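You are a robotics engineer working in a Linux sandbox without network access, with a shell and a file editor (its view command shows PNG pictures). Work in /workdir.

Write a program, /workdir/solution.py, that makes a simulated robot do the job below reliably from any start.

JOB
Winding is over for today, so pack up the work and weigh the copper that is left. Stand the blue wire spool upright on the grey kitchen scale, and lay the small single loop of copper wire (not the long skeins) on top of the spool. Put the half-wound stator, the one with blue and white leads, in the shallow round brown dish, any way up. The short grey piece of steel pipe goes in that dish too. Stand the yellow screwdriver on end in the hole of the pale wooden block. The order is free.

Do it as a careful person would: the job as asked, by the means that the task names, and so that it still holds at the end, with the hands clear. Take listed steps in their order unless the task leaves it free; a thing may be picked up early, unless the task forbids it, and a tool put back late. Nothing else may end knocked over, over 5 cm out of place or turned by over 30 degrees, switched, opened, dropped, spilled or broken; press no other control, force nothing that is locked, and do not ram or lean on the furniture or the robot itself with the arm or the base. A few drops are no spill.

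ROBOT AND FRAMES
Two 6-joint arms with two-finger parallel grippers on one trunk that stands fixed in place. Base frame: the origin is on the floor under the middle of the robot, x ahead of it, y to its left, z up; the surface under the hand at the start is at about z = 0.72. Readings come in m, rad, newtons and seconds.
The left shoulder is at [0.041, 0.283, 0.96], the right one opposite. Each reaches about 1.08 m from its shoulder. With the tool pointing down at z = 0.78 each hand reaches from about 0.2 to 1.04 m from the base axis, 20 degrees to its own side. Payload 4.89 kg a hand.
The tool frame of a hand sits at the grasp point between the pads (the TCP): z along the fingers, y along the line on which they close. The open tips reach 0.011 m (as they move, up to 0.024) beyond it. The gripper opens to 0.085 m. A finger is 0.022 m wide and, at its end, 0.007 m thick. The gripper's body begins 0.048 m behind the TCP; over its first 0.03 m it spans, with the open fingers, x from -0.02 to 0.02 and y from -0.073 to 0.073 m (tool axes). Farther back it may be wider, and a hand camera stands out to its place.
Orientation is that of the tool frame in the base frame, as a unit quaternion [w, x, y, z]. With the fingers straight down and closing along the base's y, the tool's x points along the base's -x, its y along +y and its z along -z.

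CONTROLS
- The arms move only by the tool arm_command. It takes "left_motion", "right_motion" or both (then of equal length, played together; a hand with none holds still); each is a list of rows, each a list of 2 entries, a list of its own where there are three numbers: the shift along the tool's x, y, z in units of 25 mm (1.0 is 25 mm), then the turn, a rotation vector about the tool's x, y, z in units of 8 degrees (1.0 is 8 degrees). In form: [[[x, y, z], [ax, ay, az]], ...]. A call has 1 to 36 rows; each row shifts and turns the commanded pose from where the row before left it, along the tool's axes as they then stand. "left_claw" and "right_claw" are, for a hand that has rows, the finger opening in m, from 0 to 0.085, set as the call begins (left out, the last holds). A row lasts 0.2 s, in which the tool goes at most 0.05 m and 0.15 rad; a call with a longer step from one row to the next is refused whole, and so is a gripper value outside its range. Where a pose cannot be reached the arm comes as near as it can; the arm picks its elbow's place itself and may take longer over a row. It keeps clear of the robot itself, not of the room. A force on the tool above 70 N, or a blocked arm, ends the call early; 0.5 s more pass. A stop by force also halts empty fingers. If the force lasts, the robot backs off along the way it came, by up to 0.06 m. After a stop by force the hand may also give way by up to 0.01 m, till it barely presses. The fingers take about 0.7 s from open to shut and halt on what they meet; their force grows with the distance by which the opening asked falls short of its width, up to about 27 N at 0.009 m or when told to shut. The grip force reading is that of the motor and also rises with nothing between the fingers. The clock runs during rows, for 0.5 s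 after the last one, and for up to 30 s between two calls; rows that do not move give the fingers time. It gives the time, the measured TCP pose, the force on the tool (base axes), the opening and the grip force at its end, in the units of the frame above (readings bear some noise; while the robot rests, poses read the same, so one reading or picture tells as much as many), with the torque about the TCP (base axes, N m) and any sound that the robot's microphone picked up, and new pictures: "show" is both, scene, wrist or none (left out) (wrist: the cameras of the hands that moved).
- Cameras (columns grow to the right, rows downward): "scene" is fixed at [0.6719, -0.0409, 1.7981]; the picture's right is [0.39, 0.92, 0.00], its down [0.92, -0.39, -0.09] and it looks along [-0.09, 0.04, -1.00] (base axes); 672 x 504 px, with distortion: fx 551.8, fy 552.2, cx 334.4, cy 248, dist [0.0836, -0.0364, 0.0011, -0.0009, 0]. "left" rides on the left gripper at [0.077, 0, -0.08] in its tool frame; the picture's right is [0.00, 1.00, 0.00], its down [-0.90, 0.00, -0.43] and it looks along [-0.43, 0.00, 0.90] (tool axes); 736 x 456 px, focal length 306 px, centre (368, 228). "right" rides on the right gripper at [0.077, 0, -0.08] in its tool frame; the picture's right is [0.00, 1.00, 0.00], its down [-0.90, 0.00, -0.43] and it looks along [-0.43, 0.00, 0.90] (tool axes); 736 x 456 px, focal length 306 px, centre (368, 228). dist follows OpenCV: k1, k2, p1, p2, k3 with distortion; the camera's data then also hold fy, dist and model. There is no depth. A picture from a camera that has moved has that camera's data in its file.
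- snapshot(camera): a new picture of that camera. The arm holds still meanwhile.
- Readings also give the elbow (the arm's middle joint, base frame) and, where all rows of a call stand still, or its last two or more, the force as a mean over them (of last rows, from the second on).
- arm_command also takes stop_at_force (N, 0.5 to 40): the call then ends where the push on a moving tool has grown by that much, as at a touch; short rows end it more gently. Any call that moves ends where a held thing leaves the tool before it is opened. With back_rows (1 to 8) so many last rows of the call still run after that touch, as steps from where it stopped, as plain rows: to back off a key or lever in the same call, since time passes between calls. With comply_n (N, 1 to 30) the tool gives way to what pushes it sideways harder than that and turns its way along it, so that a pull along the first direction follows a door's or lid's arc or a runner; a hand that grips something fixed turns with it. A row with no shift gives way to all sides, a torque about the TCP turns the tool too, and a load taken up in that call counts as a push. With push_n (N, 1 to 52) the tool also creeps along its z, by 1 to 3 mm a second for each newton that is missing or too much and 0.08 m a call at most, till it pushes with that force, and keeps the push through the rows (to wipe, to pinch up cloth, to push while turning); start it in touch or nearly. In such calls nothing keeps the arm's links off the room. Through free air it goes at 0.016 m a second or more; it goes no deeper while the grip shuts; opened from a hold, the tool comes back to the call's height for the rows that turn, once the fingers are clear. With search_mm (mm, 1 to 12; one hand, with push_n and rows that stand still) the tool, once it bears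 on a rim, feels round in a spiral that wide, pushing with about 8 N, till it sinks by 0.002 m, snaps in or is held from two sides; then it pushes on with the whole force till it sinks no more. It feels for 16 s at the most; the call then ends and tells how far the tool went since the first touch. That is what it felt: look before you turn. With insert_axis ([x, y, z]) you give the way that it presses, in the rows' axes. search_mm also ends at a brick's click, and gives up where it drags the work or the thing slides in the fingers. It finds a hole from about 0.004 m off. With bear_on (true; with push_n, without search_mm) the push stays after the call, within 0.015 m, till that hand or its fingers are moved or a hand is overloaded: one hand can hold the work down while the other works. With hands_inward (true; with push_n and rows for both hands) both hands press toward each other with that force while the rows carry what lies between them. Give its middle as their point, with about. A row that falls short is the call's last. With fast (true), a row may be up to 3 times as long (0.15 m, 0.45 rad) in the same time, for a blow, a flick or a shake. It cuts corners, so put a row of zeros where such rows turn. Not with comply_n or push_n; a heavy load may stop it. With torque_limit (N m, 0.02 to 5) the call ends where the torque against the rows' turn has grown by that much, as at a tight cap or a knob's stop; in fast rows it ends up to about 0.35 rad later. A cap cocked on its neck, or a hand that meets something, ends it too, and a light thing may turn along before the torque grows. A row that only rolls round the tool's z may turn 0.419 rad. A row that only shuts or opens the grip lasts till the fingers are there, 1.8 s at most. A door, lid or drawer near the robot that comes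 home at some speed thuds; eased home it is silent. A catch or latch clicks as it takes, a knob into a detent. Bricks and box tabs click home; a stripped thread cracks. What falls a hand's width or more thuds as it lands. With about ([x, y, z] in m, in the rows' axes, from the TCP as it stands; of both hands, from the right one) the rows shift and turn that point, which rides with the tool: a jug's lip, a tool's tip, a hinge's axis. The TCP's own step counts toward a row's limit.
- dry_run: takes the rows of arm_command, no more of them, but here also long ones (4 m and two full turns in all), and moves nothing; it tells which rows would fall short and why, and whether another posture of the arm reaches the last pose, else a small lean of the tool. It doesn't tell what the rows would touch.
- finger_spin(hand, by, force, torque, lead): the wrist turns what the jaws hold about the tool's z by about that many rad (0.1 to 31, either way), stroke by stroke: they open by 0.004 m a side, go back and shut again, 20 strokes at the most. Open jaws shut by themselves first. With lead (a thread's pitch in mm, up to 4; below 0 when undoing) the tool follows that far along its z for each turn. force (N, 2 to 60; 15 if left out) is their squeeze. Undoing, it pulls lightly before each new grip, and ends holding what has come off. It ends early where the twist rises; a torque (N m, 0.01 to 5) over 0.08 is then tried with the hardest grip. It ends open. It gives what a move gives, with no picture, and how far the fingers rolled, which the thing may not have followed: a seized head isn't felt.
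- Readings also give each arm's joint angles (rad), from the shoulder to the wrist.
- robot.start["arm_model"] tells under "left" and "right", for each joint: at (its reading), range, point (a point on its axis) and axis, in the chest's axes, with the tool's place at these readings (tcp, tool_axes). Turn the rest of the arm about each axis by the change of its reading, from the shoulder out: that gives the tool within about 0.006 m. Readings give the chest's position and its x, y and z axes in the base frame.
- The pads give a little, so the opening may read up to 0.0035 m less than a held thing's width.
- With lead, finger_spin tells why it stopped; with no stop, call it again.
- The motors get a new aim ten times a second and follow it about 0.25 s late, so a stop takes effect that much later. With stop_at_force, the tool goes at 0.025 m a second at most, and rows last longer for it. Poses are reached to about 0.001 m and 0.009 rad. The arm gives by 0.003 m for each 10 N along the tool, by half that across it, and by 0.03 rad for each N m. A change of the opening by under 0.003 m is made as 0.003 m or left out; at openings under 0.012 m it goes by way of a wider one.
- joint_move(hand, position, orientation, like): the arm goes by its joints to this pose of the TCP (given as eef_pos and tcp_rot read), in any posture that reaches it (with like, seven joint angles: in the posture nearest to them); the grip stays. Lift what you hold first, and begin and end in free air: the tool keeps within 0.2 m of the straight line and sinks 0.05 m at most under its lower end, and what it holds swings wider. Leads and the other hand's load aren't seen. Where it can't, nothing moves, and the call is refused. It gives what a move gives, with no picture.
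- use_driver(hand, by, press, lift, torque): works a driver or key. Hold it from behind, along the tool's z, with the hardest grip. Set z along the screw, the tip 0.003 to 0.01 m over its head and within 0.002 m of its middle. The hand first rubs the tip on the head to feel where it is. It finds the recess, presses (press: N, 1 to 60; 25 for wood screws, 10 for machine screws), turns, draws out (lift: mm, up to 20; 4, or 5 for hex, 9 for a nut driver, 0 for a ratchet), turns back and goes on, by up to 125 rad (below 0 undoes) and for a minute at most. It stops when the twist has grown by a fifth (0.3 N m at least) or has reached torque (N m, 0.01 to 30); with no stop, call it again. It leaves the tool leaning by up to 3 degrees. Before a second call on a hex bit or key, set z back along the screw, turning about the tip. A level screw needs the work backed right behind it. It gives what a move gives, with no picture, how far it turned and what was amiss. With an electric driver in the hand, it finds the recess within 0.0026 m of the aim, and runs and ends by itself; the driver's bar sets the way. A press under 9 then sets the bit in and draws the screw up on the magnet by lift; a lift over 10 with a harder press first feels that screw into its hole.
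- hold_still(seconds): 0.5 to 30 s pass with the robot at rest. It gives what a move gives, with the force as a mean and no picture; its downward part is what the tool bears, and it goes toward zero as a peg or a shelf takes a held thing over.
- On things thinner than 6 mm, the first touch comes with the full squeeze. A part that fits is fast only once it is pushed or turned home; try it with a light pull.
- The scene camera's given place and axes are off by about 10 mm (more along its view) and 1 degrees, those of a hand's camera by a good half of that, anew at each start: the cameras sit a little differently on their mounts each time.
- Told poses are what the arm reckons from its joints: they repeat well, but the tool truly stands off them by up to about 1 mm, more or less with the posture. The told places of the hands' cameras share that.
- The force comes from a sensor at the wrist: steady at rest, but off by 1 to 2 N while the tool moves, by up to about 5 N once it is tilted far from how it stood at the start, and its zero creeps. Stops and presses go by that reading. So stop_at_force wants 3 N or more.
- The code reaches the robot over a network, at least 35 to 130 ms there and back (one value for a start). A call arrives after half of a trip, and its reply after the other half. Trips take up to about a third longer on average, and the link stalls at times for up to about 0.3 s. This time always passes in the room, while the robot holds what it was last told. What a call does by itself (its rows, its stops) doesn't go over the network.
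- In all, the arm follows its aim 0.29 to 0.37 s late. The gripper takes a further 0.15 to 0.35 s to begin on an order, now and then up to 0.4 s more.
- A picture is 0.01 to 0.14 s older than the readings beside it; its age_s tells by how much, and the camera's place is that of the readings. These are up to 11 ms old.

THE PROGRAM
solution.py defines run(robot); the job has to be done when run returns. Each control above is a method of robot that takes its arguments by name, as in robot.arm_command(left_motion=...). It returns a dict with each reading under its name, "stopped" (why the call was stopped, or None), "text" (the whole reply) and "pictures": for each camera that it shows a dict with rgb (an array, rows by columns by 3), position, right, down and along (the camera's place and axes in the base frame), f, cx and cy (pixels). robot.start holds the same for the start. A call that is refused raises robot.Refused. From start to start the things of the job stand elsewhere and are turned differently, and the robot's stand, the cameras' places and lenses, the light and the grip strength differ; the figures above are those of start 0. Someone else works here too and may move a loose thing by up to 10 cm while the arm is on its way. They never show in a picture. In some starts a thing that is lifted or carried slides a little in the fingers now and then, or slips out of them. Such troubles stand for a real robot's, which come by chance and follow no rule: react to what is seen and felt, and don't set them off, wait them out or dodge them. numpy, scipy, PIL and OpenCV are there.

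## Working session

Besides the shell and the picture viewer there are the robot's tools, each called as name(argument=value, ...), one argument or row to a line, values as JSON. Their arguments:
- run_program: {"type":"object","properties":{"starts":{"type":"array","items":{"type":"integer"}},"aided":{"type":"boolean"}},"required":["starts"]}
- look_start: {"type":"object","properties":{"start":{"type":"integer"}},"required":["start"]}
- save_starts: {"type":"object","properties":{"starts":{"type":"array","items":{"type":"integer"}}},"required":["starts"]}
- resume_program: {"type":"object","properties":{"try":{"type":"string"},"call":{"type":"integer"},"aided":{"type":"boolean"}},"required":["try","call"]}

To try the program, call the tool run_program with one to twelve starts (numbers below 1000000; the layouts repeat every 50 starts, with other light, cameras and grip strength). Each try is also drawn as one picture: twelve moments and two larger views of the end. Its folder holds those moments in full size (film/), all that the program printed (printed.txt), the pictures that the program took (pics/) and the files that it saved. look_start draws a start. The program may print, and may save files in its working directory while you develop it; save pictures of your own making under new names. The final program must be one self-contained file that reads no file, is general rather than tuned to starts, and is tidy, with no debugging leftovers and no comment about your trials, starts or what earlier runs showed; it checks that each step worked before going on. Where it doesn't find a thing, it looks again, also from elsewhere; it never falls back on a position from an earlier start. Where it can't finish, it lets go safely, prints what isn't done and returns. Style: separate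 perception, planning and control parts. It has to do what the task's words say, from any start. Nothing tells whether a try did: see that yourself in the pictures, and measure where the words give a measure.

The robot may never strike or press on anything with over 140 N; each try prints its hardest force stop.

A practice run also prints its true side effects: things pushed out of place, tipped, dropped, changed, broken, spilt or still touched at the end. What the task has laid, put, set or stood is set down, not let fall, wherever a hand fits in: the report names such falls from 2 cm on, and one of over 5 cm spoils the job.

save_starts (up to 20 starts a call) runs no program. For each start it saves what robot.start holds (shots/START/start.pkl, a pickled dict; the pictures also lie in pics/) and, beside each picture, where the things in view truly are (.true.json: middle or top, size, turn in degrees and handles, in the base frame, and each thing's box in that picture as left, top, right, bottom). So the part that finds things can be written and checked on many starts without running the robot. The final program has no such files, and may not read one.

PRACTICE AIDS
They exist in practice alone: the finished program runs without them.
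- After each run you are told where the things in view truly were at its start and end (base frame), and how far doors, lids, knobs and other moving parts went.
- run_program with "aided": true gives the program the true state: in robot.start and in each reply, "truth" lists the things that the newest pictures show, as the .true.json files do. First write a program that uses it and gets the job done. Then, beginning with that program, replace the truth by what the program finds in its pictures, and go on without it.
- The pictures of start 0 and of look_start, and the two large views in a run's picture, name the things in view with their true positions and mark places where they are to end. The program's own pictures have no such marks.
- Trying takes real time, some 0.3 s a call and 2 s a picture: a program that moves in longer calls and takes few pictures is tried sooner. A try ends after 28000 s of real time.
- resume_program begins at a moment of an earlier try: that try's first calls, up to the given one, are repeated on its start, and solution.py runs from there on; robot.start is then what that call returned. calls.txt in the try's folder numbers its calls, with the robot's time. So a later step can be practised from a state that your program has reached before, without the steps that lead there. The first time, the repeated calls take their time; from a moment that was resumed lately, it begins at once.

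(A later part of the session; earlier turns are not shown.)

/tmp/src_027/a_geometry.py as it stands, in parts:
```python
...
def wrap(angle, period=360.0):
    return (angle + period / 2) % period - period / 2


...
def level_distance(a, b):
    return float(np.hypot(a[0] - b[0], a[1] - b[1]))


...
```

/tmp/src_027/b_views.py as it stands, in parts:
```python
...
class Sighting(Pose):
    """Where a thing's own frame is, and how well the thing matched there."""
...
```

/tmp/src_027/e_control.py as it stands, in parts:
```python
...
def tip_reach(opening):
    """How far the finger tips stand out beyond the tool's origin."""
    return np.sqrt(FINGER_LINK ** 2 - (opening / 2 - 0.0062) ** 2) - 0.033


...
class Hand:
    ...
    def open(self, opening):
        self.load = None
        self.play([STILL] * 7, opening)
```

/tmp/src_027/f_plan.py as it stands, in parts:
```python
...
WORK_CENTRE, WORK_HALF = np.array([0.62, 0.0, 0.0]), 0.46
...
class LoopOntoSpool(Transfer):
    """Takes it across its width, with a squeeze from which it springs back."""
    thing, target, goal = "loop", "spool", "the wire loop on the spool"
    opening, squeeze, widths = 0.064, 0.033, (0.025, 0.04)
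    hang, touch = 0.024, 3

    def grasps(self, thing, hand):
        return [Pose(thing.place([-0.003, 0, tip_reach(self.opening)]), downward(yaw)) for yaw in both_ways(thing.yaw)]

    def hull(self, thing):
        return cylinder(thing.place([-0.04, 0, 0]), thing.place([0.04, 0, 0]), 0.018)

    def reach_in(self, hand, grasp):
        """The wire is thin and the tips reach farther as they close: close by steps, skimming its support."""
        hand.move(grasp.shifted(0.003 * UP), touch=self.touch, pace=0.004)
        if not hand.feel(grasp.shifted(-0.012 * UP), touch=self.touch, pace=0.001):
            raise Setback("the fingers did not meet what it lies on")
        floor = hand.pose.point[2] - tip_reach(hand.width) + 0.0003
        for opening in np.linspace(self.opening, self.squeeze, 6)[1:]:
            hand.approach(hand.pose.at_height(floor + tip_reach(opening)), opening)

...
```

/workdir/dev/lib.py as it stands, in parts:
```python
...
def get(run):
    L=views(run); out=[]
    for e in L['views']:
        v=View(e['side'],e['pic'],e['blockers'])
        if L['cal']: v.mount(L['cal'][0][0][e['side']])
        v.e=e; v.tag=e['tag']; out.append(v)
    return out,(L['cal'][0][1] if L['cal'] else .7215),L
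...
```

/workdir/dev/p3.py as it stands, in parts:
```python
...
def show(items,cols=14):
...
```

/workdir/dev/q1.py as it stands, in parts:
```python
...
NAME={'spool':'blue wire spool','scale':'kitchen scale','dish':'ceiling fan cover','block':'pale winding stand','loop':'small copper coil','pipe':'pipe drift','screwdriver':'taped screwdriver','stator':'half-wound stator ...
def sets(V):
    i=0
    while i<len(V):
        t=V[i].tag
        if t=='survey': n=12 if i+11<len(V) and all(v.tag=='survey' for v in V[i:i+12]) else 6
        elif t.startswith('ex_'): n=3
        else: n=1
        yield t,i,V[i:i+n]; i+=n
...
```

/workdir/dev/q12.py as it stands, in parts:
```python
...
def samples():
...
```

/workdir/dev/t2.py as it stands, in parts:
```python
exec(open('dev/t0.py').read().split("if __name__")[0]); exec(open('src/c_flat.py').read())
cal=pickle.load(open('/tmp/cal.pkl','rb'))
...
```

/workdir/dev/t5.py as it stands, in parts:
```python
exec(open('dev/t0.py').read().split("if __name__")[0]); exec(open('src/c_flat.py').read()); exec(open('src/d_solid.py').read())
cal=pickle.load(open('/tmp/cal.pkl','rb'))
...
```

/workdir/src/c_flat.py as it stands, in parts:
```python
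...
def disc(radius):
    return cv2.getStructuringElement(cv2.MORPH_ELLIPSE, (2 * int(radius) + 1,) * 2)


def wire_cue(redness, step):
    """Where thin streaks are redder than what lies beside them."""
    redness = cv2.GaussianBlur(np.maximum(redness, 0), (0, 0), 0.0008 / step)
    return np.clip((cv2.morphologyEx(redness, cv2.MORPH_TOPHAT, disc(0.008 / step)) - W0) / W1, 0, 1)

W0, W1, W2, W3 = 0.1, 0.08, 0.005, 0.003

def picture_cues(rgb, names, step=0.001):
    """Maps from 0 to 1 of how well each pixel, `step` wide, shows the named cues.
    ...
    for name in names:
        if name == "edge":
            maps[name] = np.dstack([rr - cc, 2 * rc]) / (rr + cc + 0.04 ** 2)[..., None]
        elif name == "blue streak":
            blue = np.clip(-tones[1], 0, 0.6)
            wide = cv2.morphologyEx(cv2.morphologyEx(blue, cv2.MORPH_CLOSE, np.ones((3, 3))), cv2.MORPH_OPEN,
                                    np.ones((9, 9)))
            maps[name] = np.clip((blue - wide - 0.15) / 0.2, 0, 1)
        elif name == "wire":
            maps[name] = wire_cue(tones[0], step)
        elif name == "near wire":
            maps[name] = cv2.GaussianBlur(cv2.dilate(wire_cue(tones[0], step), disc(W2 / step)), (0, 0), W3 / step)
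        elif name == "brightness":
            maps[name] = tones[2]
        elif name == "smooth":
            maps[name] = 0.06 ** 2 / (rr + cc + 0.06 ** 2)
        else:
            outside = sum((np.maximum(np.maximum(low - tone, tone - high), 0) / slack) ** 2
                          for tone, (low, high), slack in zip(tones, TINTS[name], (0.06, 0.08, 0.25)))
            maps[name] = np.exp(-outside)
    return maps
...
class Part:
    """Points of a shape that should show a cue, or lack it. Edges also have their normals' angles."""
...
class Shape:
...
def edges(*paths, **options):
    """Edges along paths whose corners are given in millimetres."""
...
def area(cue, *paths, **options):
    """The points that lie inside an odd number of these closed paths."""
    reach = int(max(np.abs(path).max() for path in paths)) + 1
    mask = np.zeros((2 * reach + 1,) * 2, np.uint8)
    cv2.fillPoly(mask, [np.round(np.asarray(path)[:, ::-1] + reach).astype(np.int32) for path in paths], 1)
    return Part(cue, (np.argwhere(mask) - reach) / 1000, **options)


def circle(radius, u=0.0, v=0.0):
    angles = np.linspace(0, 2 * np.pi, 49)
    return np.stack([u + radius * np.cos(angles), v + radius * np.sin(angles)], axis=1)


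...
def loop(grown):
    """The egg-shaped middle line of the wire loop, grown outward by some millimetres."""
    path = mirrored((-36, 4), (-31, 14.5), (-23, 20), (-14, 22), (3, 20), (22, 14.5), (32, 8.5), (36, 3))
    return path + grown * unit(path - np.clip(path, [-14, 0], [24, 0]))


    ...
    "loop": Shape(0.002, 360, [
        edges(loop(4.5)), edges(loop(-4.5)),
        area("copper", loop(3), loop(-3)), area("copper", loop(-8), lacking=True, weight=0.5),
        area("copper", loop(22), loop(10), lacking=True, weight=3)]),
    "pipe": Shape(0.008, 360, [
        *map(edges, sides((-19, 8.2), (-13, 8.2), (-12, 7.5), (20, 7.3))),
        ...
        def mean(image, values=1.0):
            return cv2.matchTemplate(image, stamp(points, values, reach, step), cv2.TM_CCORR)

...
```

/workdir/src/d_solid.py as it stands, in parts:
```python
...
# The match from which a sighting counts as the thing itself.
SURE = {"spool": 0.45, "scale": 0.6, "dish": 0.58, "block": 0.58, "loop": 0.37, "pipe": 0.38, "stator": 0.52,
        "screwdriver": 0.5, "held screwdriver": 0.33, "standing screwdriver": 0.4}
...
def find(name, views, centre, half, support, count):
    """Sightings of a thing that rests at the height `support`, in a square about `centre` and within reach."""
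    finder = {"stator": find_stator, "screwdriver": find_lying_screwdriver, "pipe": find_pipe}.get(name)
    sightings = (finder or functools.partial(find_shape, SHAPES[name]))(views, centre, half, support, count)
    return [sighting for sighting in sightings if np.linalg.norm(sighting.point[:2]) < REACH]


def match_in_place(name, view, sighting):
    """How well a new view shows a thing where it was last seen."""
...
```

View /tmp/m.png

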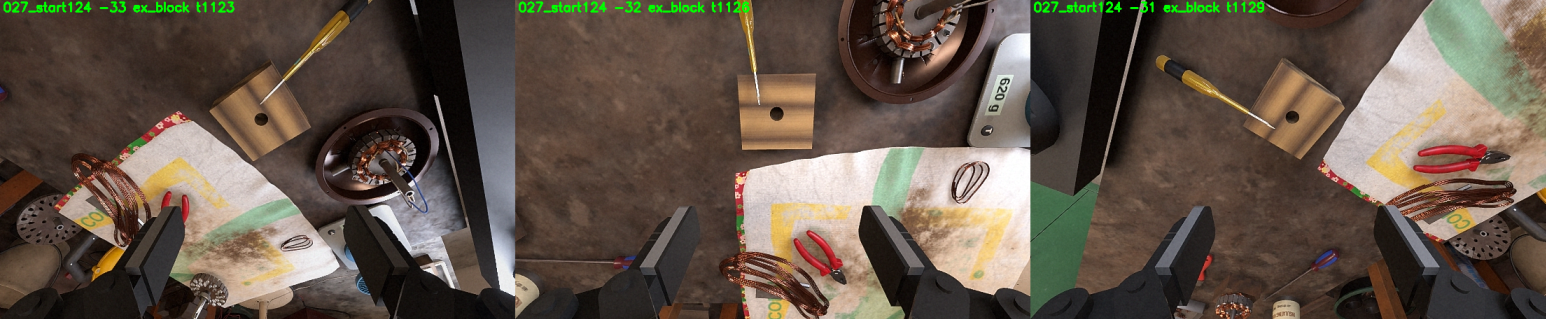

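```bash
cd /workdir; python3 - <<'E'
p='src/c_flat.py'; s=open(p).read()
def rep(a,b):
    global s
    assert s.count(a)==1,(s.count(a),a); s=s.replace(a,b)
rep('''def wire_cue(redness, step):
    """Where thin streaks are redder than what lies beside them."""
    redness = cv2.GaussianBlur(np.maximum(redness, 0), (0, 0), 0.0008 / step)
    return np.clip((cv2.morphologyEx(redness, cv2.MORPH_TOPHAT, disc(0.008 / step)) - W0) / W1, 0, 1)

W0, W1, W2, W3 = 0.1, 0.08, 0.005, 0.003

''','''def near_wire(redness, step):
    """Where thin streaks are near that are redder than what lies beside them."""
    redness = cv2.GaussianBlur(np.maximum(redness, 0), (0, 0), 0.0008 / step)
    streaks = np.clip(cv2.morphologyEx(redness, cv2.MORPH_TOPHAT, disc(0.008 / step)) / 0.08 - 1, 0, 1)
    return cv2.GaussianBlur(cv2.dilate(streaks, disc(0.005 / step)), (0, 0), 0.003 / step)


''')
rep('''        elif name == "wire":
            maps[name] = wire_cue(tones[0], step)
        elif name == "near wire":
            maps[name] = cv2.GaussianBlur(cv2.dilate(wire_cue(tones[0], step), disc(W2 / step)), (0, 0), W3 / step)
''','''        elif name == "wire":
            maps[name] = near_wire(tones[0], step)
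''')
rep('''        edges(loop(4.5)), edges(loop(-4.5)),
        area("copper", loop(3), loop(-3)), area("copper", loop(-8), lacking=True, weight=0.5),
        area("copper", loop(22), loop(10), lacking=True, weight=3)]),
''','''        *quarters(area("wire", loop(2), loop(-6))), area("wire", loop(30), loop(20), lacking=True, weight=12)]),
''')
rep('''def circle(radius, u=0.0, v=0.0):
''','''def quarters(part):
    """The two ends and the two flanks of an area, so that each has to show."""
    sectors = np.round(np.arctan2(2 * part.points[:, 1], part.points[:, 0]) / (np.pi / 2)) % 4
    return [Part(part.cue, part.points[sectors == sector]) for sector in range(4)]


def circle(radius, u=0.0, v=0.0):
''')
open(p,'w').write(s)
p='src/d_solid.py'; s=open(p).read()
rep('"loop": 0.37','"loop": 0.54')
open(p,'w').write(s)
p='src/f_plan.py'; s=open(p).read()
rep('''    """Takes it across its width, with a squeeze from which it springs back."""
    thing, target, goal = "loop", "spool", "the wire loop on the spool"
    opening, squeeze, widths = 0.064, 0.033, (0.025, 0.04)
    hang, touch = 0.024, 3

''','''    """Takes it across its width, at first with a squeeze from which it springs back."""
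    thing, target, goal = "loop", "spool", "the wire loop on the spool"
    hang, touch = 0.024, 3
    # Opening, squeeze and widths. A squeeze fans its turns out, so that the next has to be wider and firmer.
    grips = ((0.064, 0.033, (0.025, 0.04)), (0.078, 0.024, (0.016, 0.032)), (0.078, 0.0, (0.0015, 0.022)))
    squeezes = 0
    skim = 0.0003

    def plan(self, thing, target):
        self.opening, self.squeeze, self.widths = self.grips[min(self.squeezes, len(self.grips) - 1)]
        return super().plan(thing, target)

''')
rep('''tip_reach(hand.width) + 0.0003
        for opening in np.linspace(self.opening, self.squeeze, 6)[1:]:
''','''tip_reach(hand.width) + self.skim
        self.squeezes += 1
        for opening in np.linspace(self.opening, self.squeeze, round((self.opening - self.squeeze) / 0.006) + 1)[1:]:
''')
open(p,'w').write(s)
E
cd dev; cat > q14.py <<'E'
from q12 import *
S=samples()[int(sys.argv[1])::2]; T=[];F=[];E=[]
for s in S:
    sup_=s['z']+(.106 if s['t'][2]>.8 and s['tag']!='survey' else 0)
    c,half,n=(WORK_CENTRE,WORK_HALF,4) if s['tag']=='survey' else (s['aim'],.125,3)
    R=find('loop',s['views'],c,half,sup_,n)
    t=[q for q in R if level_distance(q.point,s['t'])<.018]; f=[q for q in R if level_distance(q.point,s['t'])>.03]
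    if np.abs(s['t']-c)[:2].max()<half and not(s['tag']=='survey' and s['t'][2]>.8):
        T.append((round(t[0].score,2) if t else 0,s['name']))
        if t and s['t'][2]<.7235 and s['tag']=='ex_loop': E.append([*((t[0].point-s['t'])[:2]*1e3),wrap(t[0].yaw)])
    if f: F.append((round(f[0].score,2),s['name']))
print('T',sorted(T)[:8],np.median([t[0] for t in T])); print('F',sorted(F)[-4:]); print('tight err',np.mean(E,0),np.std(E,0),np.abs(E).max(0))
E
(python3 q14.py 0 > /tmp/o0 &  python3 q14.py 1 > /tmp/o1; wait); cat /tmp/o0 /tmp/o1
cat > q17.py <<'E'
from q1 import *
for run in sys.argv[1:]:
    V,z,L=get(run); out=[]; s=None
    for tag,i,vs in sets(V):
        if tag=='ex_loop':
            t=np.array(vs[-1].e['truth'][NAME['loop']]['centre']); R=find('loop',vs,t,.05,z+(.106 if t[2]>.8 else 0),1); s=R[0]
        if tag=='st_loop':
            o=lambda d:match_in_place('loop',vs[0],Sighting(s.point+d,s.axes,0))
            out.append('%.2f(%.2f %.2f %.2f)'%(o(0),o(.015*Y),o(.02*X),o(.04*Y)))
    print(run,' '.join(out),flush=True)
E
python3 q17.py 027_start103 027_start106 027_start123 027_start125 027_start127 027_start128 027_start124
```

```text
T [(0.48, '128/survey/892'), (0.51, '124/survey/758'), (0.54, '128/survey/788'), (0.57, '128/ex_loo/761'), (0.58, '128/ex_loo/858'), (0.64, '125/ex_loo/875'), (0.65, '127/ex_loo/562'), (0.66, '124/survey/1213')] 0.755
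F [(0.48, '128/survey/439'), (0.48, '128/survey/892'), (0.49, '128/survey/788'), (0.5, '128/ex_loo/761')]
tight err [ 1.798  1.085 -2.65 ] [1.094 0.656 1.57 ] [4.007 2.04  4.971]
T [(0.58, '125/ex_loo/935'), (0.59, '127/survey/607'), (0.62, '127/survey/505'), (0.66, '127/ex_loo/480'), (0.67, '125/ex_loo/810'), (0.71, '124/ex_loo/712'), (0.71, '127/survey/5'), (0.73, '124/ex_loo/839')] 0.775
F [(0.41, 't17/survey/877'), (0.42, '103/ex_loo/628'), (0.43, '125/survey/6'), (0.47, '124/ex_loo/712')]
tight err [ 1.877  0.93  -2.217] [0.675 0.702 2.243] [3.338 2.193 4.093]
027_start103 0.76(0.43 0.41 0.10) 0.74(0.43 0.39 0.10) 0.76(0.56 0.52 0.13) 0.78(0.59 0.56 0.12)
027_start106 0.75(0.43 0.39 0.11) 0.84(0.61 0.46 0.13)
027_start123 0.77(0.44 0.38 0.11) 0.81(0.53 0.55 0.11)
027_start125 0.76(0.43 0.37 0.10) 0.83(0.58 0.52 0.12) 0.82(0.55 0.46 0.11) 0.80(0.46 0.47 0.11) 0.78(0.46 0.53 0.10) 0.77(0.43 0.54 0.10) 0.73(0.37 0.52 0.09) 0.71(0.40 0.28 0.07)
027_start127 0.69(0.41 0.27 0.08)
027_start128 0.69(0.41 0.31 0.10)
027_start124 0.75(0.46 0.37 0.10)
```

```bash
cd /workdir; ls; wc -l src/*.py; cat dev/mk.sh
```

```text
dev
pics
runs
shots
solution.py
src
start0
  130 src/a_geometry.py
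  110 src/b_views.py
  261 src/c_flat.py
  208 src/d_solid.py
  145 src/e_control.py
  607 src/f_plan.py
 1461 total
#!/bin/sh
cd /workdir; cat src/[a-f]_*.py > solution.py; [ "$1" = final ] || cat dev/z_log.py $2 >> solution.py; python3 -c "exec(open('solution.py').read())" && wc -l solution.py
```

```bash
cd /workdir; cat src/a_geometry.py src/b_views.py
```

```text
"""Pack up the winding work: spool and wire loop onto the scale, stator and pipe
into the dish, screwdriver into the block.

The file has four parts: geometry, perception, control and planning.
All lengths are in metres and all angles in degrees.
"""
import contextlib
import functools
import itertools
from dataclasses import dataclass

import cv2
import numpy as np
from scipy.optimize import least_squares
from scipy.spatial.transform import Rotation

# ======================================================================
# Geometry
# ======================================================================

X, Y, UP = np.eye(3)


def unit(vector):
    vector = np.asarray(vector, float)
    return vector / np.maximum(np.linalg.norm(vector, axis=-1, keepdims=True), 1e-9)


def turn(axis, angle):
    return Rotation.from_rotvec(unit(axis) * np.radians(angle)).as_matrix()


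def heading(angle):
    """The level direction at this angle from the base's x."""
    return turn(UP, angle) @ X


def bearing(vector):
    return float(np.degrees(np.arctan2(vector[1], vector[0])))


def wrap(angle, period=360.0):
    return (angle + period / 2) % period - period / 2


def angle_between(a, b):
    return float(np.degrees(np.arccos(np.clip(unit(a) @ unit(b), -1, 1))))


def level_distance(a, b):
    return float(np.hypot(a[0] - b[0], a[1] - b[1]))


def at_height(point, height):
    return np.array([point[0], point[1], height])


def downward(yaw=0.0, lean=0.0):
    """Tool axes with the fingers down, leaning toward the heading `yaw`."""
    return turn(UP, yaw) @ turn(Y, -lean) @ np.diag([-1.0, 1.0, -1.0])


def tool_axes(fingers, closing):
    """Tool axes that close exactly along `closing` and point nearest to `fingers`."""
    y = unit(closing)
    z = unit(fingers - y * (y @ fingers))
    return np.stack([np.cross(y, z), y, z], axis=1)


def crosswise(axis):
    """Two unit vectors square to each axis and to each other."""
    first = unit(np.cross(axis, [0.6, -0.8, 0.03]))
    return first, np.cross(axis, first)


def cylinder(start, end, radius):
    """Points whose convex hull is a cylinder."""
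    first, second = crosswise(unit(np.subtract(end, start)))
    angles = np.linspace(0, 2 * np.pi, 16, endpoint=False)[:, None]
    rim = radius * (np.cos(angles) * first + np.sin(angles) * second)
    return np.vstack([start + rim, end + rim])


def distance_to_way(point, start, end):
    """The level distance of a point from the straight way between two others."""
    way = at_height(end - start, 0)
    return level_distance(point, start + way * np.clip((point - start) @ way / (way @ way + 1e-9), 0, 1))


@dataclass
class Pose:
    """A frame: its origin, and its axes as the columns of a matrix."""
    point: np.ndarray
    axes: np.ndarray

    @property
    def yaw(self):
        return bearing(self.axes[:, 0])

    def place(self, local):
        return self.point + np.asarray(local) @ self.axes.T

    def local(self, points):
        return (points - self.point) @ self.axes

    def relative(self, other):
        """The other frame, told in this one."""
        return Pose(self.local(other.point), self.axes.T @ other.axes)

    def carrying(self, inside):
        """Where a frame is that is told in this one."""
        return Pose(self.place(inside.point), self.axes @ inside.axes)

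    def shifted(self, shift):
        return Pose(self.point + shift, self.axes)

    def at_height(self, height):
        return Pose(at_height(self.point, height), self.axes)

    def turned(self, rotation, pivot):
        return Pose(pivot + rotation @ (self.point - pivot), rotation @ self.axes)

    def arc(self, axis, angle, pivot):
        """The poses on the way while this one swings about a pivot."""
        count = int(abs(angle) / 3) + 1
        return [self.turned(turn(axis, angle * (k + 1) / count), pivot) for k in range(count)]

    def turn_to(self, other):
        """The rotation vector, in its own axes, that aligns this frame with the other."""
        return Rotation.from_matrix(self.axes.T @ other.axes).as_rotvec(degrees=True)

# ======================================================================
# Perception
# ======================================================================

CAMERA_IN_TOOL = np.array([0.077, 0.0, -0.08])
NOMINAL_TABLE = 0.72


@dataclass
class Sighting(Pose):
    """Where a thing's own frame is, and how well the thing matched there."""
    score: float


def best_first(sightings):
    return sorted(sightings, key=lambda sighting: -sighting.score)


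class View:
    """A picture of a hand camera, with the convex bodies that block its sight."""

    def __init__(self, side, picture, blockers):
        self.side, self.rgb, self.blockers = side, picture["rgb"], blockers
        self.told_position = np.asarray(picture["position"], float)
        axes = np.stack([picture["right"], picture["down"], picture["along"]], axis=1)
        self.told_axes = Rotation.from_matrix(axes).as_matrix()
        self.focal = picture["f"]
        self.centre = np.array([picture["cx"], picture["cy"]]) - 0.5
        self.mount(np.zeros(6))

    def mount(self, error):
        """Place the camera, given its mount's turn and shift in its own axes."""
        self.axes = self.told_axes @ Rotation.from_rotvec(error[:3]).as_matrix()
        self.position = self.told_position + self.told_axes @ error[3:]

    def project(self, points):
        local = (points - self.position) @ self.axes
        return local[..., :2] / np.maximum(local[..., 2:], 0.005) * self.focal + self.centre

    def on_plane(self, pixels, height):
        flat = (pixels - self.centre) / self.focal
        rays = np.concatenate([flat, np.ones_like(flat[..., :1])], axis=-1) @ self.axes.T
        return self.position + rays * (height - self.position[2]) / rays[..., 2:]

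    def clear(self, margin=4):
        """1 where the picture shows the scene, 0 where a blocker or the border is."""
        mask = np.zeros(self.rgb.shape[:2], np.float32)
        mask[2:-2, 2:-2] = 1
        for body in self.blockers:
            outline = cv2.convexHull(self.project(body).astype(np.int32))
            cv2.fillConvexPoly(mask, outline, 0)
            cv2.polylines(mask, [outline], True, 0, 2 * margin)
        return mask


def sample(image, pixels):
    pixels = np.clip(pixels, -10, 2000).astype(np.float32)
    return cv2.remap(image, pixels[..., 0], pixels[..., 1], cv2.INTER_LINEAR)


def level_grid(centre, half, height, step):
    """Points of a level square; rows run along x and columns along y."""
    offsets = np.arange(-round(half / step), round(half / step) + 1) * step
    return np.stack(np.broadcast_arrays(centre[0] + offsets[:, None], centre[1] + offsets, height), axis=-1)


# ---------------------------------------------------------------- calibration

def surface_marks(view):
    """Pixels and descriptors of the marks that a view shows on the table top."""
    step = 0.0008
    grid = level_grid(view.on_plane(view.centre - [0, 60], NOMINAL_TABLE), 0.26, NOMINAL_TABLE, step)
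    pixels = view.project(grid)
    grey = sample(cv2.cvtColor(view.rgb, cv2.COLOR_RGB2GRAY), pixels)
    mask = cv2.erode((sample(view.clear(25), pixels) > 0.99).astype(np.uint8), np.ones((15, 15), np.uint8))
    marks, descriptors = cv2.SIFT_create(2500, contrastThreshold=0.01).detectAndCompute(grey, mask)
    if len(marks) < 2:
        return None
    places = grid[0, 0] + step * np.array([[mark.pt[1], mark.pt[0], 0] for mark in marks])
    return places, view.project(places), descriptors


def calibrate(views):
    """Each camera's mount error and the height of the table top, from marks seen twice."""
    marked = [(view, marks) for view in views if (marks := surface_marks(view))]
    pairs = []
    for (a, (at_a, in_a, like_a)), (b, (at_b, in_b, like_b)) in itertools.combinations(marked, 2):
        good = [(best.queryIdx, best.trainIdx) for best, second in cv2.BFMatcher().knnMatch(like_a, like_b, k=2)
                if best.distance < 0.7 * second.distance
                and np.linalg.norm(at_a[best.queryIdx] - at_b[best.trainIdx]) < 0.04]
        if len(good) > 5:
            first, second = np.array(good[::len(good) // 150 + 1]).T
            pairs.append((a, in_a[first], b, in_b[second]))
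    spread = np.array(([0.01] * 3 + [0.006] * 3) * 2 + [0.002])

    def misfit(values):
        for view in views:
            view.mount(values[:6] if view.side == "left" else values[6:12])
        height = NOMINAL_TABLE + values[12]
        gaps = [(a.on_plane(in_a, height) - b.on_plane(in_b, height))[:, :2].ravel() / 0.0003
                for a, in_a, b, in_b in pairs]
        return np.concatenate(gaps + [values / spread])

    values = np.zeros(13)
    for tolerance in (10, 3, 1):
        values = least_squares(misfit, values, loss="cauchy", f_scale=tolerance, x_scale=spread, max_nfev=40).x
    misfit(values)
    return {"left": values[:6], "right": values[6:12]}, NOMINAL_TABLE + values[12]
```

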